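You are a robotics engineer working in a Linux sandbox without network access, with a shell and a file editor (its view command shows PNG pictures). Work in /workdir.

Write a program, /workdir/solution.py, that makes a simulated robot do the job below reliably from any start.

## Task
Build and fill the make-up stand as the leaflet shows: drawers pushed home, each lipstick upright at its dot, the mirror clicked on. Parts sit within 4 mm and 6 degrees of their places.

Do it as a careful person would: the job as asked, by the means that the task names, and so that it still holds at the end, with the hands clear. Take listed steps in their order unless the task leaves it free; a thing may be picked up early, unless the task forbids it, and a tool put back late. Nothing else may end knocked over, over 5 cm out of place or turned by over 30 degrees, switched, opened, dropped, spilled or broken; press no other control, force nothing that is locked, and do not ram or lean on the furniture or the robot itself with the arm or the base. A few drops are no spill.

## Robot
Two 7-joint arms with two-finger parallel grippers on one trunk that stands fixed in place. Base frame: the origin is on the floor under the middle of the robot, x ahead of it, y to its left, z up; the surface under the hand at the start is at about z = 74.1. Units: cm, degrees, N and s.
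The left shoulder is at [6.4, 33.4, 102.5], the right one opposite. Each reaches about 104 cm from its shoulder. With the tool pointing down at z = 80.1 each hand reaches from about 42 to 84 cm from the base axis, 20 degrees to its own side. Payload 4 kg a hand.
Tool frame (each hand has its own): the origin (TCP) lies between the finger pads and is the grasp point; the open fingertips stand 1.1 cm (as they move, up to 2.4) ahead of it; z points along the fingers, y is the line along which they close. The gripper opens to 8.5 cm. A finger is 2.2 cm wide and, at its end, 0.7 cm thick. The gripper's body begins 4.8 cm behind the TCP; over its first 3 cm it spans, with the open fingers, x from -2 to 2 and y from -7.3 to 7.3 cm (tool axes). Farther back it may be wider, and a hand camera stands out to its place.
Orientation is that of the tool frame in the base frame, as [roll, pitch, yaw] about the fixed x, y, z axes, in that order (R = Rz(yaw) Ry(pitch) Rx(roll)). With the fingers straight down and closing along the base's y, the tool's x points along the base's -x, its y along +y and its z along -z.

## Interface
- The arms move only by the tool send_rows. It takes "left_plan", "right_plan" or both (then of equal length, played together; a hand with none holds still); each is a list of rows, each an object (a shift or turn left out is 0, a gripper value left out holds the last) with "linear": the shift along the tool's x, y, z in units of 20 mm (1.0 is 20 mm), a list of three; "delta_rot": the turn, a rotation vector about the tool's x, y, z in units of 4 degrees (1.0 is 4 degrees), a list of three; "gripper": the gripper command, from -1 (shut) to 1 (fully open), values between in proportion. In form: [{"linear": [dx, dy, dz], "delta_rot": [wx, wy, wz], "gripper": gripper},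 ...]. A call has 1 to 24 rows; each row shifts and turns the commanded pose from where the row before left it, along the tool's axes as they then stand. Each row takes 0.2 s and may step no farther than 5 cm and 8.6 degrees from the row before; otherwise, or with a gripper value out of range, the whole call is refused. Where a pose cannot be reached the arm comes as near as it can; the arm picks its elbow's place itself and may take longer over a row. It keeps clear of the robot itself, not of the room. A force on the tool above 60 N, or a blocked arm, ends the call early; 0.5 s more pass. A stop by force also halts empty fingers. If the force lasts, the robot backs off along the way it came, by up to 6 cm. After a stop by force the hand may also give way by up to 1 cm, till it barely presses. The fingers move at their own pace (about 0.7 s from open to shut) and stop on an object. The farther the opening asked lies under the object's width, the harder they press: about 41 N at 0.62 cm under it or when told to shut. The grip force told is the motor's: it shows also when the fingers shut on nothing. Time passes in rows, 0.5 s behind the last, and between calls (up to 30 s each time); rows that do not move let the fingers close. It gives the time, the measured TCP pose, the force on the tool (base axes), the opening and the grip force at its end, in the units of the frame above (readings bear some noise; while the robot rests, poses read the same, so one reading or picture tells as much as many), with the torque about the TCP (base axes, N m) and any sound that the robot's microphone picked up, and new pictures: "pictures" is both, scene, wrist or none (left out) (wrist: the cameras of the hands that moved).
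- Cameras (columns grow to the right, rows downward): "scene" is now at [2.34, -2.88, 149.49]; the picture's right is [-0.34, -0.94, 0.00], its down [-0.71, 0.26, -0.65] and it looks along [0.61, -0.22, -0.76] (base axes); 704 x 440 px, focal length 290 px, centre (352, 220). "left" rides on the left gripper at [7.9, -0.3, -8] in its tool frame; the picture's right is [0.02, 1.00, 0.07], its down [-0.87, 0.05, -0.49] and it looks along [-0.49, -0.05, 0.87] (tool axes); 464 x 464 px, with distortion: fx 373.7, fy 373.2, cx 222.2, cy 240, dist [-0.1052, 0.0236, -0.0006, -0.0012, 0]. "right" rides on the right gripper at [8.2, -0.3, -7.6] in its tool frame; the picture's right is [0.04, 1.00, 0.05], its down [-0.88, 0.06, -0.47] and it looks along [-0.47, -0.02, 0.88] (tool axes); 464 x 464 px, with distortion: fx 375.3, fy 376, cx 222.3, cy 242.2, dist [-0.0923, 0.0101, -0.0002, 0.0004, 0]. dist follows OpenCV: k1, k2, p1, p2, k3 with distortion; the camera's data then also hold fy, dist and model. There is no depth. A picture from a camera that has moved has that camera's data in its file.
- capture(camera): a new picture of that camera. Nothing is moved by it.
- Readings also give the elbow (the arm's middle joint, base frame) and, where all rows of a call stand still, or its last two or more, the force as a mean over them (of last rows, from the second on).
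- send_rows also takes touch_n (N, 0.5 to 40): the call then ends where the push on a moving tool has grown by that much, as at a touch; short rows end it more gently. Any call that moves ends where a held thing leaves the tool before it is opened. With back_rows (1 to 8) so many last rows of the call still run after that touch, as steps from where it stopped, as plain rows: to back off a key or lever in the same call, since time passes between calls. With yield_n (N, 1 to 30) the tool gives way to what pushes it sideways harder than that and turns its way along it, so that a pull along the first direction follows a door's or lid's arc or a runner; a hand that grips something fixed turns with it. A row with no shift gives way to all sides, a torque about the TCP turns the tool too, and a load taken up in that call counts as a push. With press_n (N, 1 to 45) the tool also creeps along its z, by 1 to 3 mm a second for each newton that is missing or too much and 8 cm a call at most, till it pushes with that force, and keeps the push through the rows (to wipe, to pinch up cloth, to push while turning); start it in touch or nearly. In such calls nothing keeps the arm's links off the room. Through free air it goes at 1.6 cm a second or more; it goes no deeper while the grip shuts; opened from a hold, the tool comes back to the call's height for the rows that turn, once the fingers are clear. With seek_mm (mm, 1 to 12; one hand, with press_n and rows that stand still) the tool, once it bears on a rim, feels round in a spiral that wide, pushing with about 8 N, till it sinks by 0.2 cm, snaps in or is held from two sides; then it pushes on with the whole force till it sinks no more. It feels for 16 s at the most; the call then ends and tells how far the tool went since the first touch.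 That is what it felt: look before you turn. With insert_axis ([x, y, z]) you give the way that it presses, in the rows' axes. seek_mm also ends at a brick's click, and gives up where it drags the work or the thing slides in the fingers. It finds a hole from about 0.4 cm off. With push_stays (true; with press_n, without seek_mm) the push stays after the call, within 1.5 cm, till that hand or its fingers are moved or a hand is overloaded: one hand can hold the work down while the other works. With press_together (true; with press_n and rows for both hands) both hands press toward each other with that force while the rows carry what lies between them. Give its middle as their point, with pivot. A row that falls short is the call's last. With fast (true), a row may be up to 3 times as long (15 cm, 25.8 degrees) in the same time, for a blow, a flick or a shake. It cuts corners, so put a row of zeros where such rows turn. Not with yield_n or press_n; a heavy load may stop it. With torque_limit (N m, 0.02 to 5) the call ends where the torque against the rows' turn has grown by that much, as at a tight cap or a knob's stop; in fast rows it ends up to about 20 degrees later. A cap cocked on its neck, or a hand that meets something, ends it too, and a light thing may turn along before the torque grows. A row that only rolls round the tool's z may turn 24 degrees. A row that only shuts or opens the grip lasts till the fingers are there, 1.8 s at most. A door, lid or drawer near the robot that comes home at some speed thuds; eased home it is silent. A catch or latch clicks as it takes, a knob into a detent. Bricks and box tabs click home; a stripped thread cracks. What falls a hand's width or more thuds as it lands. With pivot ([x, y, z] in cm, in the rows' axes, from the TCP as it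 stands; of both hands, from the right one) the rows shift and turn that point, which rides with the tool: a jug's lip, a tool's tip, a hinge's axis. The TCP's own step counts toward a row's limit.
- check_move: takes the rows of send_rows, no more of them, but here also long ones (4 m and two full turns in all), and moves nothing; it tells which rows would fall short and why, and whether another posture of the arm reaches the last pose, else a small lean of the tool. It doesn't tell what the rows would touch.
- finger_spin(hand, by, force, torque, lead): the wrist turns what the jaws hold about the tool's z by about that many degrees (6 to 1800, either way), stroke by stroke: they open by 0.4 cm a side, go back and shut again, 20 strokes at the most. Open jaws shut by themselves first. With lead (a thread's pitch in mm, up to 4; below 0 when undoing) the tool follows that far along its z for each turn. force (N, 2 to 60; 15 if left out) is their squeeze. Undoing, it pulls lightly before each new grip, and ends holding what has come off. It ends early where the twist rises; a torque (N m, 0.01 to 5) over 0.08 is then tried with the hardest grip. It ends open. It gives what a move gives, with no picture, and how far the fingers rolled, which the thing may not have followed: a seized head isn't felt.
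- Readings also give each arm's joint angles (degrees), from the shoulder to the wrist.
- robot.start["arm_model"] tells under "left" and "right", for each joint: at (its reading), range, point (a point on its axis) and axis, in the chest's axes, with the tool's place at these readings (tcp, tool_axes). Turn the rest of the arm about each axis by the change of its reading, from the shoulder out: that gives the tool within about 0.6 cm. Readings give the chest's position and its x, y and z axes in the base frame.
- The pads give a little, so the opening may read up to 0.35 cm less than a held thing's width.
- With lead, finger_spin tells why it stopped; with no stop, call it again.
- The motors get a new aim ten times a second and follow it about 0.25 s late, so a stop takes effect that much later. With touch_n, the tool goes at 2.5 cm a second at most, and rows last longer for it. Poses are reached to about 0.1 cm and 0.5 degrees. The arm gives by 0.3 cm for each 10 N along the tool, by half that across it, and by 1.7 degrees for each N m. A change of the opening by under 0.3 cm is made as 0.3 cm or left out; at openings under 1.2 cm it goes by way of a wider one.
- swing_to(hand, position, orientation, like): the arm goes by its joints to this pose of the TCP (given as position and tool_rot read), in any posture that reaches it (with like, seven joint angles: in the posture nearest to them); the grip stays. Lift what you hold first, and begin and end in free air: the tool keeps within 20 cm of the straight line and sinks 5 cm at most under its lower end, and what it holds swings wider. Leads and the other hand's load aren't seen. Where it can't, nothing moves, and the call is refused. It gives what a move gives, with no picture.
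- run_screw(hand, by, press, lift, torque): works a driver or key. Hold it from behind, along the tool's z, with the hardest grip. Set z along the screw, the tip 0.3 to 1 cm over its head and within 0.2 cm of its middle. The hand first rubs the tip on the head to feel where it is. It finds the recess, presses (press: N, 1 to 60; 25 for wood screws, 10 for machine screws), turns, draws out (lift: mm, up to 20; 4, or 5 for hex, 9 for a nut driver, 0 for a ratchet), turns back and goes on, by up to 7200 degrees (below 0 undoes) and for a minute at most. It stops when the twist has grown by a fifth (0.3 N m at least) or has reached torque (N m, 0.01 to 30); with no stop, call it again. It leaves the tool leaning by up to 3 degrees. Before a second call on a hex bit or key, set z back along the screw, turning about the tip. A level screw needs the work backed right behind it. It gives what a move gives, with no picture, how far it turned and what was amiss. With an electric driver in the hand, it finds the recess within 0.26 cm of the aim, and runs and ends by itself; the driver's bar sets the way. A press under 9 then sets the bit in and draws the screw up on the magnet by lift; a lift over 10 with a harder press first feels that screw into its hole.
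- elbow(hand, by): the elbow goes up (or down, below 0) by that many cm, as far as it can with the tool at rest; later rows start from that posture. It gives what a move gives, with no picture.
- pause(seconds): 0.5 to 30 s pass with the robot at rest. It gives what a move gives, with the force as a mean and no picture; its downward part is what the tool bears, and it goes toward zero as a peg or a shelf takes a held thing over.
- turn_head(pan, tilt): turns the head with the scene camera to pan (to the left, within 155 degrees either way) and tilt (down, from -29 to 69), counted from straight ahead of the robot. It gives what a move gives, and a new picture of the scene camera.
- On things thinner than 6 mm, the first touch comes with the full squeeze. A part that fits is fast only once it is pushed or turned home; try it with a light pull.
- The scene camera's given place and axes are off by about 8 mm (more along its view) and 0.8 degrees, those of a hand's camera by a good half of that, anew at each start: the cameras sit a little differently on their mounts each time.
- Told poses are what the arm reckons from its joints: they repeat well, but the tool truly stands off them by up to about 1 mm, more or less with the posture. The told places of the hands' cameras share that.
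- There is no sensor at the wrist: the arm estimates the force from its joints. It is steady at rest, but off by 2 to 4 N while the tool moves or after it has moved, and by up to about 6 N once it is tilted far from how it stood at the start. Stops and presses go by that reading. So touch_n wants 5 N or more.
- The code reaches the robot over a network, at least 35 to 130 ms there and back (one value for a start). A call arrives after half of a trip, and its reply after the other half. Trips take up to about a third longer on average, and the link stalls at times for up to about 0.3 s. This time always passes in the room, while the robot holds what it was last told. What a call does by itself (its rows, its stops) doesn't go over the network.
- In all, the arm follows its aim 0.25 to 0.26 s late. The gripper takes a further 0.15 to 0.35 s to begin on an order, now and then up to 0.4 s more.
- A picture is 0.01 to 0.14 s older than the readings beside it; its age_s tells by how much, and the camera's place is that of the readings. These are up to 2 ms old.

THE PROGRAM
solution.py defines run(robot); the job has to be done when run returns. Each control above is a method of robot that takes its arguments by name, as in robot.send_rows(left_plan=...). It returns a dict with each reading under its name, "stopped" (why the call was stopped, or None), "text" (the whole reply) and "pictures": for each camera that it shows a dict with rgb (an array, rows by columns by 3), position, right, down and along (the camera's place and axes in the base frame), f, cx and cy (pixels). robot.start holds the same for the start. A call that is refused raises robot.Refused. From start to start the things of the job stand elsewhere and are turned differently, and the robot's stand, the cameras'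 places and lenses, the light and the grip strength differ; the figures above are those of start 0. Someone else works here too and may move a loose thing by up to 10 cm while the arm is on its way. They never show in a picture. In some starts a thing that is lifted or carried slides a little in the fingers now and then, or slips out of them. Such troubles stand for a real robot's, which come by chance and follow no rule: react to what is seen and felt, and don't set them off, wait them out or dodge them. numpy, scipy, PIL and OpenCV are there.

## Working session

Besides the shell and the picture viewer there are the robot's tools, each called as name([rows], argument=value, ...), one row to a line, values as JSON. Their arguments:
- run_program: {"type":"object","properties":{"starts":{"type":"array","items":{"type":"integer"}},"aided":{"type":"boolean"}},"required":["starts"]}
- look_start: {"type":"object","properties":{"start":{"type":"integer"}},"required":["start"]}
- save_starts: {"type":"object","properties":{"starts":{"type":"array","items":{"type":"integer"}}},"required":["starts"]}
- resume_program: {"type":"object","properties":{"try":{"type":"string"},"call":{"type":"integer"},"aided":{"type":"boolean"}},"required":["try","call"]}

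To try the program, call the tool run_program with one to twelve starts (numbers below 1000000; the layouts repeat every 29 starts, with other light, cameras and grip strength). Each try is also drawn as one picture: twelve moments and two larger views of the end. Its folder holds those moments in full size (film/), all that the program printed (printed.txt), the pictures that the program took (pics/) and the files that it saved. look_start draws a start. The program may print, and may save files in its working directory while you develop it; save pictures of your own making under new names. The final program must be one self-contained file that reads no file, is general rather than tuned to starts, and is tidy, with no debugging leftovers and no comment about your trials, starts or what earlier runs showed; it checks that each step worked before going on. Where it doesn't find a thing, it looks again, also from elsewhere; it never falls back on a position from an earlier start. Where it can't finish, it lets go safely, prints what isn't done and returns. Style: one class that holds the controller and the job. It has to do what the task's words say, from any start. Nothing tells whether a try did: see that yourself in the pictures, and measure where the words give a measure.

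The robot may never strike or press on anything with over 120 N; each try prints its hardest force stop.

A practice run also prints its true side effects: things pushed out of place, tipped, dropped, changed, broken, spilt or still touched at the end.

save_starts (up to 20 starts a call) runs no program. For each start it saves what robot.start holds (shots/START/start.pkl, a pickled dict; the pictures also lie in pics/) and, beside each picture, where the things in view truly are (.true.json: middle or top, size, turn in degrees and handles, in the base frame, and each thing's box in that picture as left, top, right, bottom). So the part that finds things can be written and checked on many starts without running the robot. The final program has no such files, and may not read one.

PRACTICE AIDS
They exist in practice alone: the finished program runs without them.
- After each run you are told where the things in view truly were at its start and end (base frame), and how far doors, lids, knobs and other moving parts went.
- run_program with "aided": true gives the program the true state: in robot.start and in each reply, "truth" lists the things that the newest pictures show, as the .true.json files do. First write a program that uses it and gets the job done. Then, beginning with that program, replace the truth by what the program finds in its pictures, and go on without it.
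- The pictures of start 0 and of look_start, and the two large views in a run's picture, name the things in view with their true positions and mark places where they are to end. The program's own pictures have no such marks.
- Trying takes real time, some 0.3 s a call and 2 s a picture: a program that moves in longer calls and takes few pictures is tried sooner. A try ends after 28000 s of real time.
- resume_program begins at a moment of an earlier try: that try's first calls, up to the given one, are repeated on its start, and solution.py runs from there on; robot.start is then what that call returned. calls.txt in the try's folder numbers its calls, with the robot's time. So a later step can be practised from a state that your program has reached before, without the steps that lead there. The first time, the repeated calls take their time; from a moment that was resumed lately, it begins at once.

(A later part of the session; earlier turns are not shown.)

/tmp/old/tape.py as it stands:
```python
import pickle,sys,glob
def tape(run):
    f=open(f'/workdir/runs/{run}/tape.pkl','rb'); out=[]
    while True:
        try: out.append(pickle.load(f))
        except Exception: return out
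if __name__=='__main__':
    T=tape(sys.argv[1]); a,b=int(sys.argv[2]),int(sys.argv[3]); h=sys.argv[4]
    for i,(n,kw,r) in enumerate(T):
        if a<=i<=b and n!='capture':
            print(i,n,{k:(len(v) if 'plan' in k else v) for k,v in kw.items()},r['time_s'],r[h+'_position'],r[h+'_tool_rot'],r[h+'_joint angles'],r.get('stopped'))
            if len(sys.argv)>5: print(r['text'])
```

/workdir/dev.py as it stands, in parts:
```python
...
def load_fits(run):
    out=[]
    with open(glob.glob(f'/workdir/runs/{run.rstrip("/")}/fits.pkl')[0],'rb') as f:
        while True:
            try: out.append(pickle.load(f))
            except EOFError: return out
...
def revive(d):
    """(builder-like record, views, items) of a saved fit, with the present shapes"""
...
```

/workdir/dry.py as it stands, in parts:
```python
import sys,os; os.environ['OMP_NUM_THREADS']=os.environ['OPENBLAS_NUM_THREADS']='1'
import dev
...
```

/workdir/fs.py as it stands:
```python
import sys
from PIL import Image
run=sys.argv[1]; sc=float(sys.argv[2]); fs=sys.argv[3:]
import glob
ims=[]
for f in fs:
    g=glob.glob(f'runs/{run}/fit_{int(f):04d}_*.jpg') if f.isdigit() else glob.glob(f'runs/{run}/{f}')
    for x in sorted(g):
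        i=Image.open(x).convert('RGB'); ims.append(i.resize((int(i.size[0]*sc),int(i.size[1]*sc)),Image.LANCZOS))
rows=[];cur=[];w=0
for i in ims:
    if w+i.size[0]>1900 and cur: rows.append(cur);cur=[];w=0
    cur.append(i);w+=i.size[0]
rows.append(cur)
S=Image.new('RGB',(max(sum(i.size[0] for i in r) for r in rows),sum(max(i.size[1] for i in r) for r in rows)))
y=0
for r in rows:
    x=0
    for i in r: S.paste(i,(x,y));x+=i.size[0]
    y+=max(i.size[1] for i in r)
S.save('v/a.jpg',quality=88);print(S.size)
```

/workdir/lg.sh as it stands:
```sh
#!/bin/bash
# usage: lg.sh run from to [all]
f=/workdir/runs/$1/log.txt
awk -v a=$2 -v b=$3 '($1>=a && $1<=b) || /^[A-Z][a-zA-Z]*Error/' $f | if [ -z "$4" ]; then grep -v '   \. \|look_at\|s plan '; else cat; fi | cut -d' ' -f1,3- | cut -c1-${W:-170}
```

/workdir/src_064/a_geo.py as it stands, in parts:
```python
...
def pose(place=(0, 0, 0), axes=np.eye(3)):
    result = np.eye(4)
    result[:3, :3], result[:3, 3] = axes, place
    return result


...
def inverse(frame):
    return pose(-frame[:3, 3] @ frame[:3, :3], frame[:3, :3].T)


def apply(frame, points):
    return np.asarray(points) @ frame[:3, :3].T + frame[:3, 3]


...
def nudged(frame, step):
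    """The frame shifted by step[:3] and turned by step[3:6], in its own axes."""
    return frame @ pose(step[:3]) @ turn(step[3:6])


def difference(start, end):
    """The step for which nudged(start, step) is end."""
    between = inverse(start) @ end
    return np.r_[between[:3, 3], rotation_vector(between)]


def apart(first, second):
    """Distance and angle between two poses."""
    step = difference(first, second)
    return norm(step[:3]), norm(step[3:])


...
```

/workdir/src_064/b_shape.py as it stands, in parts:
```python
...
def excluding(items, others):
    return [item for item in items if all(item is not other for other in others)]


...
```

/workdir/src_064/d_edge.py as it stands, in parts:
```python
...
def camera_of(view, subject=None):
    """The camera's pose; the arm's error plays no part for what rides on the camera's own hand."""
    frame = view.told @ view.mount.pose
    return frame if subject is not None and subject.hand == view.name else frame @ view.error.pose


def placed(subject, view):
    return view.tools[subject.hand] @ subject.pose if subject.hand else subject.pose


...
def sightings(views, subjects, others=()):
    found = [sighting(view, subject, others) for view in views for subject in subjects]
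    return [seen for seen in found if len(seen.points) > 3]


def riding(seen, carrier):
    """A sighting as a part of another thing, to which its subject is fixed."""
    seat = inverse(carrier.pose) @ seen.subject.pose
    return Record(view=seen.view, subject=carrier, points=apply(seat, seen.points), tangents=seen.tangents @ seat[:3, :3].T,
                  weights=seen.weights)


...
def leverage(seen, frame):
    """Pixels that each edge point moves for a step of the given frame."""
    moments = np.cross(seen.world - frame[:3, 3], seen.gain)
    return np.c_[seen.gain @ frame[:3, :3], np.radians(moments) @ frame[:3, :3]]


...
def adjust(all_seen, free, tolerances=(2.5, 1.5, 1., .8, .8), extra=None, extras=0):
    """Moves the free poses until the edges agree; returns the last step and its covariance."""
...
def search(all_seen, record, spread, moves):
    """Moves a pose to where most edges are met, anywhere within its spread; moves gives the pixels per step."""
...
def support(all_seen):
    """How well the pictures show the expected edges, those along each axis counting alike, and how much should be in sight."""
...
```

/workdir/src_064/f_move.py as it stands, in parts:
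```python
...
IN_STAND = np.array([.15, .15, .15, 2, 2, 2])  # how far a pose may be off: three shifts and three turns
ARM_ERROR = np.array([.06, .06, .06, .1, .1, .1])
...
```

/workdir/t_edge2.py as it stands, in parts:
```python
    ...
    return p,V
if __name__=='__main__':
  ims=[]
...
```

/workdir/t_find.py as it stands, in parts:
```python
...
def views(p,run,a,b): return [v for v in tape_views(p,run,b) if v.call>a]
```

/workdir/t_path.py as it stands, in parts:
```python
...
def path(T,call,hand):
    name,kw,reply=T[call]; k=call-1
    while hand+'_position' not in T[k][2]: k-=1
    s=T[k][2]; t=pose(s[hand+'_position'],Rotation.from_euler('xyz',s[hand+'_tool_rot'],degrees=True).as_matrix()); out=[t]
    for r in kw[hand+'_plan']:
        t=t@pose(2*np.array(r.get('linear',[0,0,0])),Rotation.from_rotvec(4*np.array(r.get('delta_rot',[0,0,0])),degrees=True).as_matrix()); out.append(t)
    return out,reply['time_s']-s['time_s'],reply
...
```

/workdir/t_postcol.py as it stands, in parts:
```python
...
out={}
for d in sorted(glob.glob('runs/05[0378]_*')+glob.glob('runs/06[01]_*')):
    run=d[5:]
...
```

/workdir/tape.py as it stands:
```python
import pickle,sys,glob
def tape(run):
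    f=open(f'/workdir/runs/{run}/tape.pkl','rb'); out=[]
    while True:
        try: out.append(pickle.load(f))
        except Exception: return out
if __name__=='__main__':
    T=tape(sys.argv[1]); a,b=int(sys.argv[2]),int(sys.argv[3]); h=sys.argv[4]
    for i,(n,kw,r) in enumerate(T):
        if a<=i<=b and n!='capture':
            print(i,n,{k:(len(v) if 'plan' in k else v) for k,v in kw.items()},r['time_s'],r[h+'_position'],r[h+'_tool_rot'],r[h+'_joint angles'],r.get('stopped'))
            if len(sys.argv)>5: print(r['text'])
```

```bash
cd /workdir && W=170 ./lg.sh 064_start161 276 420 | grep -v 'POINT\|still' | cut -c1-160 | head -42; grep "MISHAP\|PLACED upr" runs/064_start161/log.txt | cut -c1-100; python fs.py 064_start161 .5 220 244 290 ; ls runs/064_start161/fit_0[23]* | tr '\n' ' ' | sed 's/runs.064_start161.//g'
```

```text
291 measure upright 0.55 [0.03 0.05 -0.1 -0.32 -0.23 -0.06] base 0.53 [-0.03 0.04 -0.17 -0.01 -0.08 0.02] [0.05 -0.03 0.08 0.11 -0.09 -0.04]
291 measure upright 0.56 [0.03 0 -0.03 -0.12 -0.27 -0.06] base 0.52 [0 0.01 -0.01 0.03 -0.04 -0.02] [0.06 -0.03 0.07 0.11 -0.09 -0.05]
297 short upright 0.51
300 measure upright 0.56 [0.03 0.06 -0.13 -0.08 -0.17 0.02] base 0.52 [0.01 0.02 -0.03 0.02 0 -0.08] [0.04 -0.04 0.1 0.1 -0.1 -0.05]
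300 measure upright 0.55 [0.03 0.01 -0.03 0.09 -0.27 0.01] base 0.50 [0.01 0 -0.01 0.04 0.03 0.02] [0.04 -0.04 0.1 0.11 -0.11 -0.03]
306 short upright 0.52
309 measure upright 0.56 [0.04 0.03 -0.13 -0.3 -0.26 -0.1] base 0.51 [-0.18 0.01 0.01 0.02 -0.04 -0.19] [0.04 -0.04 0.04 0.11 -0.09 -0.06]
309 measure upright 0.56 [0.03 0.01 -0.01 -0.11 -0.27 -0.04] base 0.51 [0 0 0 0.01 -0.02 -0.01] [0.04 -0.04 0.04 0.11 -0.09 -0.06]
315 short upright 0.43
318 measure upright 0.56 [0.02 0.04 -0.08 -0.03 -0.15 0.01] base 0.51 [-0.14 0.1 0.03 0.03 -0.01 0.1] [0.04 -0.02 0.08 0.08 -0.07 -0.04]
318 measure upright 0.56 [0.01 0.04 -0.02 -0.01 -0.12 0.01] base 0.51 [0 0 0 0.03 0.02 0.02] [0.06 -0.03 0.04 0.09 -0.07 -0.04]
321 short upright 0.37
324 measure upright 0.55 [0.01 0.06 -0.08 -0.03 -0.06 0.02] base 0.52 [-0.18 0.04 0 0 -0.01 0.07] [0.04 -0.03 0.06 0.08 -0.05 -0.04]
324 measure upright 0.56 [0.01 0.02 -0.02 0.01 -0.05 0.01] base 0.51 [0 0 0 0.01 0.01 0.01] [0.05 -0.04 0.03 0.09 -0.04 -0.05]
328 short upright 0.38
329 MISHAP the upright does not go in work>advance>carry_out>insert
361 measure base 0.73 [-0.02 -0.03 0.06 0.14 0.24 -0.03] [-0.06 0 0.05 -0.05 0 -0.01] [-0.06 0 0.06 -0.05 -0.01 -0.02] [-0.09 -0.03 -0.04 0.11 -0.13 -0.04]
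370 measure upright 0.55 [0 0.03 -0.13 -0.3 -0.02 0] base 0.53 [-0.23 0.16 -0.18 0.05 0.07 0] [0.04 -0.04 0.05 0.12 -0.1 -0.13]
370 measure upright 0.54 [0.01 -0.02 -0.02 -0.01 -0.05 -0.02] base 0.52 [0.03 0.01 -0.04 0.13 0.03 0.03] [0.02 -0.04 0.05 0.13 -0.11 -0.09]
375 short upright 0.38
378 measure upright 0.58 [0 0.04 -0.12 -0.2 -0.05 0.04] base 0.46 [-0.05 0.23 0 0.1 0.01 -0.14] [0.04 -0.03 0.07 0.12 -0.1 -0.07]
378 measure upright 0.58 [0.01 0 -0.01 0 -0.05 0.02] base 0.46 [0 0 -0.01 0.07 0.01 0.01] [0.04 -0.03 0.06 0.12 -0.09 -0.06]
384 short upright 0.38
387 measure upright 0.55 [0 -0.01 -0.12 -0.27 -0.05 0.03] base 0.48 [-0.25 0.33 -0.01 0.01 -0.01 0.1] [0.01 -0.03 0.06 0.11 -0.12 -0.06]
387 measure upright 0.55 [0.01 0 0 0.06 -0.05 0] base 0.48 [0 0 0 0.01 0 0] [0.01 -0.03 0.06 0.11 -0.12 -0.06]
391 short upright 0.41
394 measure upright 0.53 [0 -0.02 -0.12 -0.07 0 0.05] base 0.49 [-0.17 0.09 -0.02 0.03 0.01 0.11] [0.01 -0.03 0.06 0.11 -0.14 -0.04]
394 measure upright 0.54 [-0.01 0 0 0.01 0.06 0] base 0.49 [0.01 0 -0.01 0.04 0.01 0] [0 -0.03 0.05 0.12 -0.13 -0.03]
400 short upright 0.41
403 measure upright 0.55 [0 0.01 -0.13 -0.25 -0.03 0.08] base 0.49 [-0.04 0.08 0.01 0.02 0.01 0.08] [0.01 -0.03 0.05 0.12 -0.11 -0.05]
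403 measure upright 0.55 [0 0 0 0.01 0.01 0] base 0.49 [0 0 0 0.02 0.01 0] [0.01 -0.03 0.05 0.13 -0.11 -0.04]
406 short upright 0.37
407 MISHAP the upright does not go in work>advance>carry_out>insert
119 239s MISHAP the coral lipstick is nowhere to be seen work>survey>find
255 491s PLACED upright [0.04 -0.14 0.09 -0.37 -1.01 -0.4]
329 658s MISHAP the upright does not go in work>advance>carry_out>insert
407 799s MISHAP the upright does not go in work>advance>carry_out>insert
478 933s MISHAP the upright does not go in work>advance>carry_out>insert
584 1103s MISHAP the upright does not go in work>advance>carry_out>insert
676 1294s MISHAP the upright does not go in work>advance>carry_out>insert
754 1469s MISHAP the upright does not go in work>advance>carry_out>insert
829 1573s PLACED upright [-0.09 -0.06 0.03 0.06 -0.12 0.08]
860 1625s PLACED upright [-0.22 0.05 0.06 0.48 0.82 0.03]
1299 2281s MISHAP stopped in row 11 (right hand): the held thing left the tool work>advance>carry_ou
1414 2457s MISHAP stopped in row 4 (right hand): the held thing left the tool work>advance>carry_out
(1856, 464)
fit_0207_upright.jpg fit_0220_upright.jpg fit_0229_upright.jpg fit_0235_upright.jpg fit_0244_upright.jpg fit_0251_upright.jpg fit_0255_upright.jpg fit_0259_upright.jpg fit_0268_upright.jpg fit_0275_upright.jpg fit_0291_upright.jpg fit_0300_upright.jpg fit_0309_upright.jpg fit_0318_upright.jpg fit_0324_upright.jpg fit_0361_base.jpg fit_0370_upright.jpg fit_0378_upright.jpg fit_0387_upright.jpg fit_0394_upright.jpg 
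```

View /workdir/runs/064_start161/fit_0220_upright.jpg

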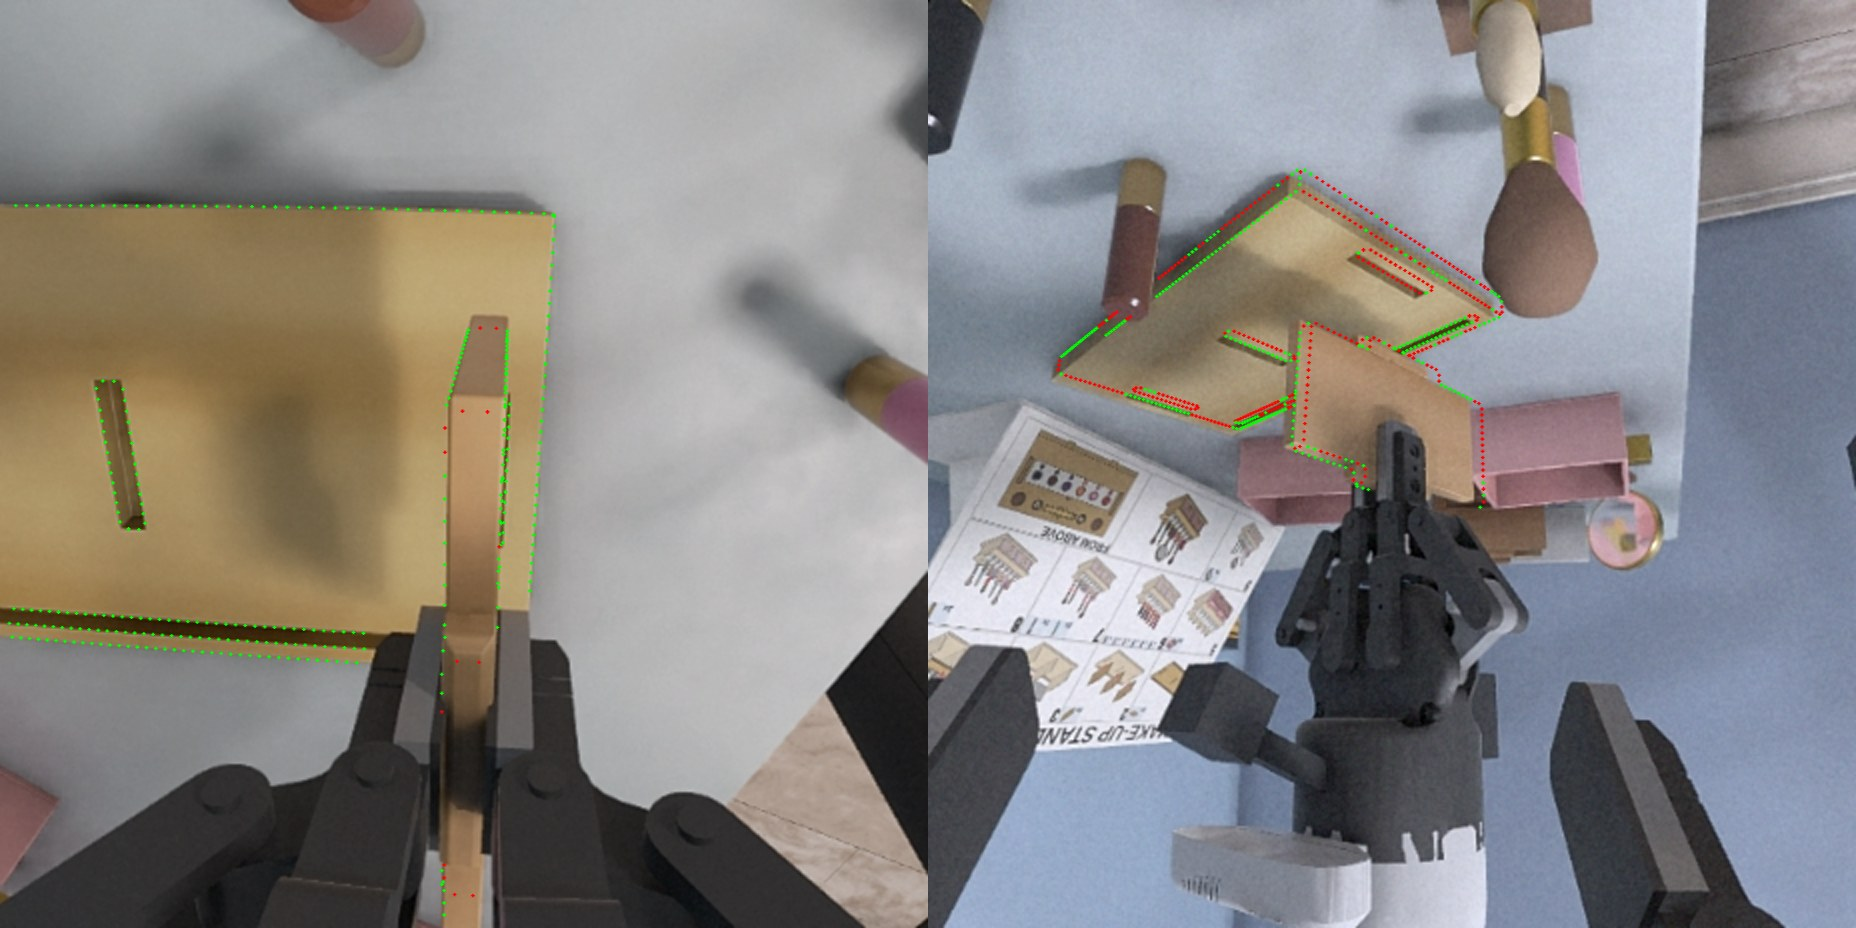

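```bash
cd /workdir && cat src/h_hold.py; sed -n 62,230p src/d_edge.py; grep -n "def log_fit" -A32 src/z_log.py
```

```text
    # ------------------------------------------------------------ measuring

    def measure(self, views, items, spreads, riders=()):
        """Fits things to close views, as the first view's arm reckons, and returns the support of each.
        The riders are fixed to the last thing, and help to place it if it is the base."""
        carrier = items[-1]
        seats = [inverse(carrier.pose) @ rider.pose for rider in riders]

        def edges_of(item):
            for rider, seat in zip(riders, seats):
                rider.pose = carrier.pose @ seat
            helpers = sightings(views, riders if item is self.base else (), self.things)
            return sightings(views, [item], self.things) + [riding(seen, item) for seen in helpers]

        free = [(item, self.spread(item, spread), item.pose) for item, spread in zip(items, spreads)]
        for item, spread, _ in free:
            search(edges_of(item), item, spread, lambda seen: leverage(seen, placed(seen.subject, seen.view)))
        errors = [(view.error, ARM_ERROR, pose()) for view in views[1:]]
        for tolerances in ((3, 2, 1.5), (1.2, 1, .8, .8)):
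            adjust(sum(map(edges_of, items), []), free + errors, tolerances)
        shares = [support(edges_of(item))[0] for item in items]
        log('measure', *[w for (i, _, p), s in zip(free, shares) for w in (i.name, s, difference(p, i.pose))], *[difference(pose(), v.error.pose) for v in views[1:]])  #D
        log_fit(self, items[0].name.split()[0], views, items)  #D
        return shares

    def best_guess(self, views, item, guesses, spread):
        """Puts a thing at the guess that the views bear out best. The first has the benefit of the doubt, and a held thing
        cannot gain by slipping out of sight."""
        trials, others, expected = [], excluding(self.things, [item]), 1.
        for guess in guesses:
            item.pose = guess
            if not trials or not self.overlaps(item, others):
                result = fit(item, views, self.spread(item, spread), others)
                expected += result.amount * bool(item.hand and not trials)
                weight = result.amount / (result.amount + 8) * min(result.amount / expected, 1) ** .5
                trials.append((result.support * weight + .04 * (not trials), item.pose))
        item.pose = max(trials, key=first_of)[1]

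    def landmark(self):
        """The part by which the whole stand is placed: the deck once it is on, else the base."""
        return [part for part in self.stand if part.name in ('base', 'deck')][-1]

    def measure_at_stand(self, views, items, spreads, doubt=1):
        """Measures things together with the stand, and returns the support of each."""
        landmark, before = self.landmark(), [part.pose for part in self.stand + items]
        riders, spread = excluding(self.stand, items + [landmark]), [.2 * doubt, .2 * doubt, .05, .1, .1, .8 * doubt]
        *shares, share = self.measure(views, items + [landmark], spreads + [spread], riders)
        if share < SURE - .05:
            for part, frame in zip(self.stand + items, before):
                part.pose = frame
            raise RuntimeError('the stand is not where it was')
        for panel in riders if landmark is self.base and self.plan and not self.plan.failures else ():
            result = fit(Record(**vars(panel)), views, [.05, .05, .05, 1, 1, .5], excluding(self.things, [panel]))
            if result.support < .33 and result.amount > 20:
                raise RuntimeError(f'the {panel.name} may have left its slot')
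        return shares

    def shift_stand(self, change):
        for part in self.stand:
            part.pose = change @ part.pose

    def both_views(self, hand, part, up_to=(99, 99, 99)):
        """A picture of a part, up to these limits, by the hand that works on it, and one from the side by the other hand."""
        tool = self.tool(hand)
        points = apply(self.where(part), spread_out(part.shape.skin[(part.shape.skin < up_to).all(1)], 60))
        own_ray = unit(points.mean(0) - (tool @ self.mounts[hand].told)[:3, 3])
        across = (self.where(part) if part.name == 'drawer' else tool)[:3, 1]

        def dislike(rays):
            return 14 * (1 - abs(rays @ across)) + 20 * (rays @ own_ray) ** 2

        views = [self.picture(hand)] + self.look_at(points, 20 + part.shape.radius, dislike, [OTHER[hand]])
        if not self.held(hand) and support(sightings(views, [part], self.things))[1] < 4 * part.shape.radius:
            log('SECOND LOOK', support(sightings(views, [part], self.things))[1])  #D
            views += self.look_at(points, 20 + part.shape.radius, lambda rays: 0, [hand])
        return views
    camera = camera_of(view, subject)
    seen = inside(view, project(view, camera, points))
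    if seen.any():
        blockers = [(item, -.04) for item in things] + [(hand, .12) for hand in view.hands if hand is not subject]
        seen[seen] = unhidden(camera[:3, 3], points[seen], [(item.shape, placed(item, view), m) for item, m in blockers])
    return seen


def sighting(view, subject, others):
    """The edge points of a thing that a view should show."""
    body, frame = subject.shape, placed(subject, view)
    to_eye = apply(inverse(frame), camera_of(view, subject)[:3, 3]) - body.points
    level = to_eye * [1, 1, 0]
    lean = np.minimum(abs(body.radii) / (norm(level, axis=1) + 1e-9), 1)[:, None]
    points = (body.points + abs(body.radii)[:, None] * lean * unit(level)
              + body.radii[:, None] * np.sqrt(1 - lean ** 2) * np.cross(Z, unit(level)))
    pixels_per_cm = view.focal[0] / norm(to_eye, axis=1)
    widths = (body.faces @ unit(to_eye)[:, :, None])[..., 0].min(1) * pixels_per_cm
    crease = widths > 0
    spacing = EDGE_STEP * pixels_per_cm * norm(np.cross(body.tangents, unit(to_eye)), axis=1)
    keep = ~(crease & (widths < 3)) & (lean[:, 0] < .7) & ((points[:, 2] > subject.sunk) | (subject.sunk == 0))
    keep &= visible(view, apply(frame, points), [subject] + excluding(others, [subject]), subject)
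    weights = np.where(crease, .5, 1) * np.minimum(spacing / 4, 1)
    return Record(view=view, subject=subject, points=points[keep], tangents=body.tangents[keep], weights=weights[keep])


def sightings(views, subjects, others=()):
    found = [sighting(view, subject, others) for view in views for subject in subjects]
    return [seen for seen in found if len(seen.points) > 3]


def riding(seen, carrier):
    """A sighting as a part of another thing, to which its subject is fixed."""
    seat = inverse(carrier.pose) @ seen.subject.pose
    return Record(view=seen.view, subject=carrier, points=apply(seat, seen.points), tangents=seen.tangents @ seat[:3, :3].T,
                  weights=seen.weights)


def finger_sightings(views):
    return [sighting(view, view.hands[0], ()) for view in views]


def scan(seen, reach):
    """Samples how strong the picture's edges are across each edge point, in half pixels to either side."""
    view = seen.view
    frame, camera = placed(seen.subject, view), camera_of(view, seen.subject)
    seen.world = apply(frame, seen.points)
    pixels = project(view, camera, seen.world + .01 * np.array([0 * X, X, Y, Z])[:, None])
    seen.pixels, slopes = pixels[0], (pixels[1:] - pixels[0]) / .01
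    along = unit(np.einsum('ink,ni->nk', slopes, seen.tangents @ frame[:3, :3].T))
    seen.across = along[:, ::-1] * [1, -1]
    seen.gain = np.einsum('ink,nk->ni', slopes, seen.across)
    steps = np.arange(-2 * reach - 1, 2 * reach + 2) / 2
    track = seen.pixels[:, None] + steps[:, None] * seen.across[:, None]
    colours = sum(sample(view.smooth, track + side * along[:, None]) for side in (-1.3, 0, 1.3)) / 3
    seen.contrast = cv2.GaussianBlur(norm(colours[:, 2:] - colours[:, :-2], axis=2), (5, 1), .9)


def match(seen, tolerance):
    """Finds the offset, in pixels, from each edge point to the picture's edge that suits it best."""
    reach = int(2.5 * tolerance + 2)
    scan(seen, reach)
    before, here, after = seen.contrast[:, :-2], seen.contrast[:, 1:-1], seen.contrast[:, 2:]
    peak = (here >= before) & (here > after)
    offsets = (np.arange(1 - 2 * reach, 2 * reach) + (before - after) / np.minimum(2 * (before + after) - 4 * here, -1e-6)) / 2
    strength = peak * here ** 2 / (here ** 2 + 6. ** 2)
    best = (strength * here ** .3 * np.exp(-.5 * np.minimum((offsets / tolerance) ** 2, 50))).argmax(1)[:, None]
    seen.strength = np.take_along_axis(strength, best, 1)[:, 0]
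    seen.offsets = np.take_along_axis(offsets * peak, best, 1)[:, 0]


def leverage(seen, frame):
    """Pixels that each edge point moves for a step of the given frame."""
    moments = np.cross(seen.world - frame[:3, 3], seen.gain)
    return np.c_[seen.gain @ frame[:3, :3], np.radians(moments) @ frame[:3, :3]]


def normal_equations(all_seen, free, tolerance, extra=None, extras=0):
    """Least-squares terms of the matched edges; free lists (record, spread of its six steps, expected pose)."""
    slots = {id(record): 6 * i + np.arange(6) for i, (record, _, _) in enumerate(free)}
    prior = np.r_[np.concatenate([np.maximum(spread, 1e-4) for _, spread, _ in free]) ** -2, np.ones(extras)]
    matrix = np.diag(prior)
    vector = prior * np.r_[np.concatenate([difference(r.pose, expected) for r, _, expected in free]), np.zeros(extras)]
    for seen in all_seen:
        match(seen, tolerance)
        view, subject = seen.view, seen.subject
        by_camera = -leverage(seen, camera_of(view, subject))
        movers = [(subject, leverage(seen, placed(subject, view))), (view.mount, by_camera)]
        movers += [(view.error, by_camera)] if subject.hand != view.name else []
        blocks = [(slots[id(record)], block) for record, block in movers if id(record) in slots]
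        blocks += [(6 * len(free) + np.arange(extras), extra(seen))] if extras else []
        columns, jacobian = np.concatenate([b[0] for b in blocks]), np.hstack([b[1] for b in blocks])
        weights = seen.weights * seen.strength / (1 + (seen.offsets / tolerance) ** 2) ** 2 / tolerance ** 2
        matrix[np.ix_(columns, columns)] += jacobian.T * weights @ jacobian
        vector[columns] += jacobian.T @ (weights * seen.offsets)
    return matrix, vector


def adjust(all_seen, free, tolerances=(2.5, 1.5, 1., .8, .8), extra=None, extras=0):
    """Moves the free poses until the edges agree; returns the last step and its covariance."""
    for tolerance in tolerances:
        matrix, vector = normal_equations(all_seen, free, tolerance, extra, extras)
        step = np.linalg.solve(matrix, vector)
        for i, (record, _, _) in enumerate(free):
            record.pose = nudged(record.pose, step[6 * i:])
    return step, np.linalg.inv(matrix)


def search(all_seen, record, spread, moves):
    """Moves a pose to where most edges are met, anywhere within its spread; moves gives the pixels per step."""
    if not all_seen:
        return
    spread, rows = np.asarray(spread, float), []
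    for seen in all_seen:
        scan(seen, 1)
    typical = np.concatenate([norm(moves(seen) * spread, axis=1) for seen in all_seen])
    reach, stride = int(np.clip(3 * np.percentile(typical, 90), 4, 70)), 1 + len(typical) // 350
    for seen in all_seen:
        scan(seen, reach)
        rows.append(np.c_[moves(seen), seen.weights[:, None] * seen.contrast / (seen.contrast + 15)][::stride])
    rows = np.vstack(rows).astype(np.float32)
    levers, profiles = rows[:, :6], np.pad(rows[:, 6:], ((0, 0), (1, 1)))
    starts = np.arange(len(rows)) * profiles.shape[1] + 2 * reach + 1
    random = np.random.default_rng(0)
    best = np.zeros((1, 6))
    for width, count in ((1.1, 4000), (.35, 2000), (.15, 1500), (.06, 1000)):
        blurred = cv2.GaussianBlur(profiles, (0, 1), max(.25 * width * np.median(typical), .6), sigmaY=.01).ravel()
        steps = np.vstack([best, best[np.arange(count) % len(best)] + width * random.normal(size=(count, 6))])
        offsets = np.rint((2 * steps * spread).astype(np.float32) @ levers.T).astype(np.int32)
        scores = blurred[starts + np.clip(offsets, -2 * reach - 1, 2 * reach + 1)].sum(1)
        scores *= 1 - .004 * (steps ** 2 @ (spread > 0))
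        best = steps[np.argsort(-scores)[:count // 60]]
    record.pose = nudged(record.pose, best[0] * spread)


def support(all_seen):
    """How well the pictures show the expected edges, those along each axis counting alike, and how much should be in sight."""
    met, total = np.zeros((2, 3))
    for seen in all_seen:
        match(seen, 1.)
        weights = seen.weights[:, None] * seen.tangents ** 2
        met += seen.strength * np.exp(-.5 * (seen.offsets / 1.2) ** 2) @ weights
        total += weights.sum(0)
    return np.cbrt(np.prod((met + 6 * met.sum() / max(total.sum(), 1e-9)) / (total + 6))), total.sum()


def fit(subject, views, spread, others=(), wide=True):
    """Fits a thing's pose to the views; returns its support, the amount in sight and the pose's covariance."""
    free = [(subject, np.asarray(spread, float), subject.pose)]
    all_seen = sightings(views, [subject], others)
    if wide and all_seen:
        search(all_seen, subject, spread, lambda seen: leverage(seen, placed(subject, seen.view)))
        adjust(all_seen, free, (2.,))
        all_seen = sightings(views, [subject], others)
    _, covariance = adjust(all_seen, free, (1.5, 1., .8, .8))
    return Record(covariance=covariance, **dict(zip(('support', 'amount'), support(all_seen))))
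68:def log_fit(self, tag, views, items):
69-    if LOG.file and views:
70-        os.makedirs('fits', exist_ok=True)
71-        seen = sightings(views, items, self.things)
72-        cv2.imwrite(f'fit_{LOG.calls:04d}_{tag}.jpg', np.hstack([overlay(v, seen) for v in views]), [1, 88])
73-        light = [Record(**{**v.__dict__, 'smooth': None, 'tones': None, 'rgb': cv2.imencode('.png', v.rgb)[1], 'hands': [(h.hand, 2 * abs(h.shape.points[:, 1]).min()) for h in v.hands]}) for v in views]
74-        every = self.things + excluding(items, self.things)
75-        with open('fits.pkl', 'ab') as f:
76-            pickle.dump(dict(call=LOG.calls, tag=tag, views=light, scale=self.scale, height=self.height, items=[[t is i for t in every].index(True) for i in items],
77-                             things=[(t.name, t.pose, t.hand, t.sunk) for t in every]), f)
78-
79-
80-class Recorder:
81-    def __init__(self, robot):
82-        self.robot, self.start, self.Refused = robot, robot.start, robot.Refused
83-        self.file = open('tape.pkl', 'wb'); self.keep('start', {}, robot.start)
84-
85-    def keep(self, name, kw, reply):
86-        reply = dict(reply, pictures={k: dict(p, rgb=cv2.imencode('.png', p['rgb'])[1]) for k, p in (reply.get('pictures') or {}).items()})
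87-        pickle.dump((name, kw, reply), self.file); self.file.flush()
88-
89-    def __getattr__(self, name):
90-        def call(**kw):
91-            reply = getattr(self.robot, name)(**kw); LOG.calls += 1; self.keep(name, kw, reply)
92-            return reply
93-        return call
```

```bash
cd /workdir && grep -l "fits.pkl" *.py; grep -n "fits.pkl" -B3 -A16 dev.py | head -60; sed -n 1,42p src/d_edge.py; df -h /workdir | tail -1
```

```text
dev.py
solution.py
t_sag.py
87-    return im
88-def load_fits(run):
89-    out=[]
90:    with open(glob.glob(f'/workdir/runs/{run.rstrip("/")}/fits.pkl')[0],'rb') as f:
91-        while True:
92-            try: out.append(pickle.load(f))
93-            except EOFError: return out
94-_K={}
95-def revive(d):
96-    """(builder-like record, views, items) of a saved fit, with the present shapes"""
97-    if d['scale'] not in _K:
98-        _K[d['scale']]=all_kinds()
99-        for n,k in _K[d['scale']].items(): rescale(k.shape,1 if n=='leaflet' else d['scale'])
100-    p=StandBuilder.__new__(StandBuilder); p.kinds=_K[d['scale']]; p.scale=d['scale']; p.height=d['height']; p.things=[]
101-    for n,F,h,s in d['things']: t=thing(n,p.kinds[n].shape,F,h); t.sunk=s; p.things.append(t)
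102-    V=[]
103-    for v in d['views']:
104-        v=Record(**vars(v)); v.rgb=cv2.imdecode(v.rgb,1); v.smooth=cv2.GaussianBlur(v.rgb.astype(np.float32),(0,0),.7); v.hands=[thing('hand',hand_shape(round(o,2)),pose(),h) for h,o in v.hands]; V.append(v)
105-    return p,V,[p.things[i] for i in d['items']]
106-def fit_at(run,call): return revive([d for d in load_fits(run) if d['call']==call][0])


# ---------------------------------------------------------------- fitting shapes to the edges in pictures

def told_camera(picture):
    axes = np.array([picture['right'], picture['down'], picture['along']]).T
    return pose(picture['position'], Rotation.from_matrix(axes).as_matrix())


def make_view(name, picture, mount, tools, hands):
    """A picture with all that is needed to place it; mount and error are the corrections to its told pose."""
    return Record(name=name, told=told_camera(picture), mount=mount, tools=tools, hands=hands,
                  rgb=picture['rgb'],  #D
                  error=Record(pose=pose()), centre=np.array([picture['cx'], picture['cy']]) - .5,
                  focal=np.array([picture['f'], picture.get('fy', picture['f'])]), lens=picture.get('dist', [0] * 5),
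                  smooth=cv2.GaussianBlur(picture['rgb'].astype(np.float32), (0, 0), .7), tones=None)


def camera_of(view, subject=None):
    """The camera's pose; the arm's error plays no part for what rides on the camera's own hand."""
    frame = view.told @ view.mount.pose
    return frame if subject is not None and subject.hand == view.name else frame @ view.error.pose


def placed(subject, view):
    return view.tools[subject.hand] @ subject.pose if subject.hand else subject.pose


def project(view, camera, points):
    local = (points - camera[:3, 3]) @ camera[:3, :3]
    depth = np.maximum(local[..., 2], 1e-3)
    x, y = local[..., 0] / depth, local[..., 1] / depth
    k1, k2, p1, p2, k3 = view.lens
    r = np.minimum(x * x + y * y, 1.6)
    gain = 1 + r * (k1 + r * (k2 + r * k3)) + np.clip(2 * (p1 * y + p2 * x), -.02, .02)
    return np.stack([x * gain + p2 * r, y * gain + p1 * r], -1) * view.focal + view.centre


def inside(view, pixels, border=3):
    return ((pixels > border) & (pixels < np.array(view.smooth.shape[1::-1]) - 1 - border)).all(-1)


/dev/vda        252G   38G   44G  47% /
```

```bash
cd /workdir && cat > t_align.py <<'EOF'
import sys,os; os.environ['OMP_NUM_THREADS']=os.environ['OPENBLAS_NUM_THREADS']='1'
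from dev import *
def measure(self, views, items, spreads, riders, align):
    carrier = items[-1]
    seats = [inverse(carrier.pose) @ rider.pose for rider in riders]
    def edges_of(item, views=views):
        for rider, seat in zip(riders, seats):
            rider.pose = carrier.pose @ seat
        helpers = sightings(views, riders if item.name=='base' else (), self.things)
        return sightings(views, [item], self.things) + [riding(seen, item) for seen in helpers]
    free = [(item, self.spread(item, spread), item.pose) for item, spread in zip(items, spreads)]
    mv=lambda seen: leverage(seen, placed(seen.subject, seen.view))
    if align:
        search(edges_of(carrier, views[:1]), carrier, free[-1][1], mv)
        for view in views[1:]:
            search(edges_of(carrier, [view]), view.error, align * ARM_ERROR, lambda seen: -leverage(seen, camera_of(seen.view)))
    for item, spread, _ in free:
        search(edges_of(item), item, spread, mv)
    errors = [(view.error, ARM_ERROR, pose()) for view in views[1:]]
    for tolerances in ((3, 2, 1.5)[bool(align):], (1.2, 1, .8, .8)):
        adjust(sum(map(edges_of, items), []), free + errors, tolerances)
    return [support(edges_of(item))[0] for item in items]
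def one(run):
    out=[]; rng=np.random.default_rng(0); last=0
    for d in load_fits(run):
        names=[d['things'][i] for i in d['items']]
        if len(d['views'])<2 or len(names)<2 or names[-1][0] not in('base','deck') or d['call']==last or (run=='064_start161' and 410<d['call']<800): continue
        last=d['call']; p,V,I=revive(d); c=I[-1]
        riders=[t for t in excluding(p.things,I) if not t.hand and (abs(apply(inverse(c.pose),t.pose[:3,3]))[:2]<[12.5,7]).all()]
        S=[([.06,.41,.41,3.6,.6,.6] if t.name=='upright' else [.41,.06,.41,.6,3.6,.6]) if t.hand else IN_STAND for t in I[:-1]]+[[.2,.2,.05,.1,.1,.8]]
        ch=nudged(c.pose,.4*np.array(S[-1])*rng.normal(size=6))@inverse(c.pose)
        for t in riders+[c]: t.pose=ch@t.pose
        for t,s in zip(I[:-1],S): t.pose=nudged(t.pose,.3*p.spread(t,s)*rng.normal(size=6))
        P=[t.pose for t in p.things]; R=[]
        for align in (0,2):
            for t,f in zip(p.things,P): t.pose=f
            for v in V: v.error=Record(pose=pose())
            s=measure(p,V,I,S,riders,align); R.append((s[0],s[-1],inverse(c.pose)@placed(I[0],V[0]),difference(pose(),V[1].error.pose)))
        out.append((run,d['call'],I[0].name,bool(I[0].hand),R))
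    return out
if __name__=='__main__':
    import multiprocessing as mp
    runs=[os.path.basename(f) for f in sorted(glob.glob('runs/064_*')+glob.glob('runs/06[01]_*'))]
    with mp.Pool(2) as P: O=sum(P.map(one,runs,1),[])
    pickle.dump(O,open('w/align.pkl','wb'))
    print(len(O))
    for run,call,name,h,(a,b) in O:
        if abs(a[0]+a[1]-b[0]-b[1])>.09 or apart(a[2],b[2])[0]>.2: print(run[-3:],call,name[:6],'H'*h,'%.2f %.2f > %.2f %.2f d %.2f'%(a[0],a[1],b[0],b[1],apart(a[2],b[2])[0]),b[3].round(2))
EOF
time python t_align.py
```

```text
1176
130 73 uprigh H 0.57 0.85 > 0.61 0.85 d 0.23 [ 0.05  0.04 -0.   -0.04  0.03  0.05]
130 98 uprigh H 0.40 0.69 > 0.41 0.65 d 0.31 [-0.03  0.15  0.12 -0.2   0.08  0.08]
130 197 back p  0.72 0.75 > 0.78 0.76 d 0.20 [ 0.02  0.04 -0.09 -0.05  0.05  0.02]
130 474 coral  H 0.61 0.75 > 0.69 0.75 d 0.25 [ 0.03 -0.03 -0.07 -0.01  0.11  0.  ]
131 332 back p H 0.87 0.79 > 0.68 0.77 d 0.42 [-0.08 -0.07  0.31 -0.04 -0.11 -0.06]
131 343 back p  0.83 0.74 > 0.80 0.64 d 0.28 [ 0.07 -0.04 -0.18  0.    0.12 -0.03]
133 183 back p H 0.90 0.60 > 0.89 0.60 d 0.28 [-0.02  0.02 -0.01  0.03 -0.03 -0.03]
133 298 drawer H 0.64 0.71 > 0.71 0.71 d 0.37 [ 0.04 -0.07 -0.04  0.09  0.04  0.  ]
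154 214 uprigh H 0.75 0.85 > 0.80 0.83 d 0.32 [-0.04 -0.07 -0.15  0.07 -0.07  0.02]
179 108 uprigh  0.77 0.74 > 0.67 0.74 d 0.10 [-0.04 -0.04  0.01 -0.   -0.16  0.02]
179 659 post H 0.79 0.80 > 0.74 0.80 d 0.22 [-0.    0.    0.02  0.04 -0.01  0.03]
134 254 drawer H 0.77 0.75 > 0.66 0.75 d 0.20 [ 0.06  0.03 -0.06 -0.05  0.11  0.  ]
135 459 drawer  0.68 0.73 > 0.67 0.73 d 0.29 [ 0.05 -0.04 -0.   -0.01  0.08  0.02]
139 266 back p H 0.81 0.67 > 0.77 0.67 d 0.23 [-0.06 -0.01  0.02 -0.06  0.02  0.17]
144 121 uprigh H 0.68 0.68 > 0.67 0.72 d 0.27 [-0.12  0.14  0.05 -0.18 -0.05 -0.08]
145 146 uprigh H 0.75 0.80 > 0.75 0.75 d 0.29 [-0.    0.08  0.12 -0.05  0.04  0.03]
157 295 back p H 0.83 0.72 > 0.70 0.66 d 0.87 [ 0.2  -0.1  -0.26  0.32  0.31 -0.02]
158 621 powder H 0.76 0.63 > 0.77 0.74 d 0.07 [-0.09  0.06  0.   -0.16 -0.18 -0.06]
159 197 back p H 0.83 0.76 > 0.88 0.78 d 0.24 [ 0.06 -0.03 -0.07  0.02  0.14 -0.06]
160 469 ruby l H 0.67 0.69 > 0.84 0.81 d 0.07 [ 0.04 -0.17 -0.05  0.31  0.04 -0.02]
160 514 plum l H 0.69 0.74 > 0.81 0.79 d 0.22 [ 0.02 -0.14 -0.    0.33 -0.02 -0.01]
160 555 shadow  0.68 0.52 > 0.85 0.73 d 0.27 [ 0.1  -0.21 -0.11  0.29  0.19 -0.05]
160 571 shadow H 0.75 0.56 > 0.84 0.77 d 0.86 [ 0.13 -0.23 -0.1   0.34  0.17 -0.09]
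160 580 shadow H 0.74 0.55 > 0.81 0.77 d 0.82 [ 0.1  -0.24 -0.1   0.35  0.15 -0.08]
160 589 shadow H 0.74 0.56 > 0.75 0.77 d 0.64 [ 0.11 -0.22 -0.1   0.34  0.16 -0.07]
160 598 shadow H 0.75 0.57 > 0.81 0.78 d 0.74 [ 0.11 -0.23 -0.13  0.36  0.17 -0.08]
160 607 shadow H 0.74 0.56 > 0.83 0.77 d 0.72 [ 0.11 -0.24 -0.1   0.36  0.16 -0.06]
160 653 shadow H 0.73 0.65 > 0.84 0.80 d 0.17 [ 0.21  0.13  0.1  -0.15  0.34 -0.05]
160 662 shadow  0.73 0.66 > 0.85 0.80 d 0.07 [ 0.21  0.12  0.09 -0.15  0.37 -0.05]
160 787 post  0.73 0.61 > 0.78 0.78 d 0.28 [ 0.19 -0.01  0.12  0.02  0.36  0.18]
161 220 uprigh H 0.54 0.62 > 0.75 0.85 d 0.51 [ 0.17 -0.11 -0.    0.35  0.3   0.21]
161 229 uprigh H 0.51 0.61 > 0.77 0.86 d 0.50 [ 0.17 -0.11  0.03  0.36  0.27  0.23]
161 235 uprigh H 0.55 0.58 > 0.76 0.84 d 0.47 [ 0.15 -0.1   0.02  0.33  0.3   0.26]
161 244 uprigh H 0.60 0.60 > 0.76 0.84 d 0.39 [ 0.15 -0.11  0.02  0.33  0.29  0.28]
161 291 uprigh H 0.52 0.52 > 0.70 0.71 d 0.48 [ 0.14 -0.2   0.01  0.43  0.12  0.21]
161 300 uprigh H 0.55 0.51 > 0.73 0.68 d 0.51 [ 0.13 -0.2   0.05  0.44  0.08  0.26]
161 309 uprigh H 0.56 0.51 > 0.70 0.66 d 0.54 [ 0.11 -0.22  0.01  0.41  0.11  0.23]
161 318 uprigh H 0.56 0.52 > 0.64 0.66 d 0.60 [ 0.15 -0.22  0.02  0.4   0.13  0.24]
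161 324 uprigh H 0.55 0.51 > 0.62 0.68 d 0.56 [ 0.14 -0.22  0.01  0.4   0.13  0.26]
161 370 uprigh H 0.55 0.52 > 0.63 0.78 d 0.57 [ 0.11 -0.21  0.01  0.48  0.09  0.19]
161 378 uprigh H 0.58 0.46 > 0.66 0.76 d 0.53 [ 0.11 -0.19  0.03  0.46  0.09  0.23]
161 387 uprigh H 0.54 0.48 > 0.65 0.76 d 0.54 [ 0.09 -0.19  0.01  0.46  0.11  0.23]
161 394 uprigh H 0.54 0.49 > 0.65 0.76 d 0.55 [ 0.1  -0.21  0.01  0.44  0.08  0.22]
161 403 uprigh H 0.55 0.49 > 0.61 0.76 d 0.57 [ 0.1  -0.23  0.01  0.43  0.09  0.24]
161 821 uprigh H 0.52 0.72 > 0.61 0.73 d 0.60 [ 0.1  -0.02 -0.18  0.17  0.13  0.07]
161 825 uprigh H 0.53 0.70 > 0.72 0.73 d 0.90 [ 0.12 -0.16 -0.25  0.35  0.22  0.2 ]
161 829 uprigh  0.69 0.70 > 0.74 0.68 d 0.50 [ 0.15 -0.12 -0.25  0.3   0.19  0.23]
161 843 uprigh H 0.59 0.69 > 0.59 0.67 d 0.24 [-0.05  0.07  0.03  0.06  0.04  0.02]
161 856 uprigh H 0.66 0.65 > 0.70 0.57 d 0.42 [-0.02 -0.05 -0.21  0.12 -0.04 -0.04]
161 860 uprigh  0.68 0.60 > 0.73 0.66 d 0.22 [-0.05 -0.15 -0.25  0.21 -0.07 -0.02]
real	3m1.924s
user	5m55.130s
sys	0m1.638s
```

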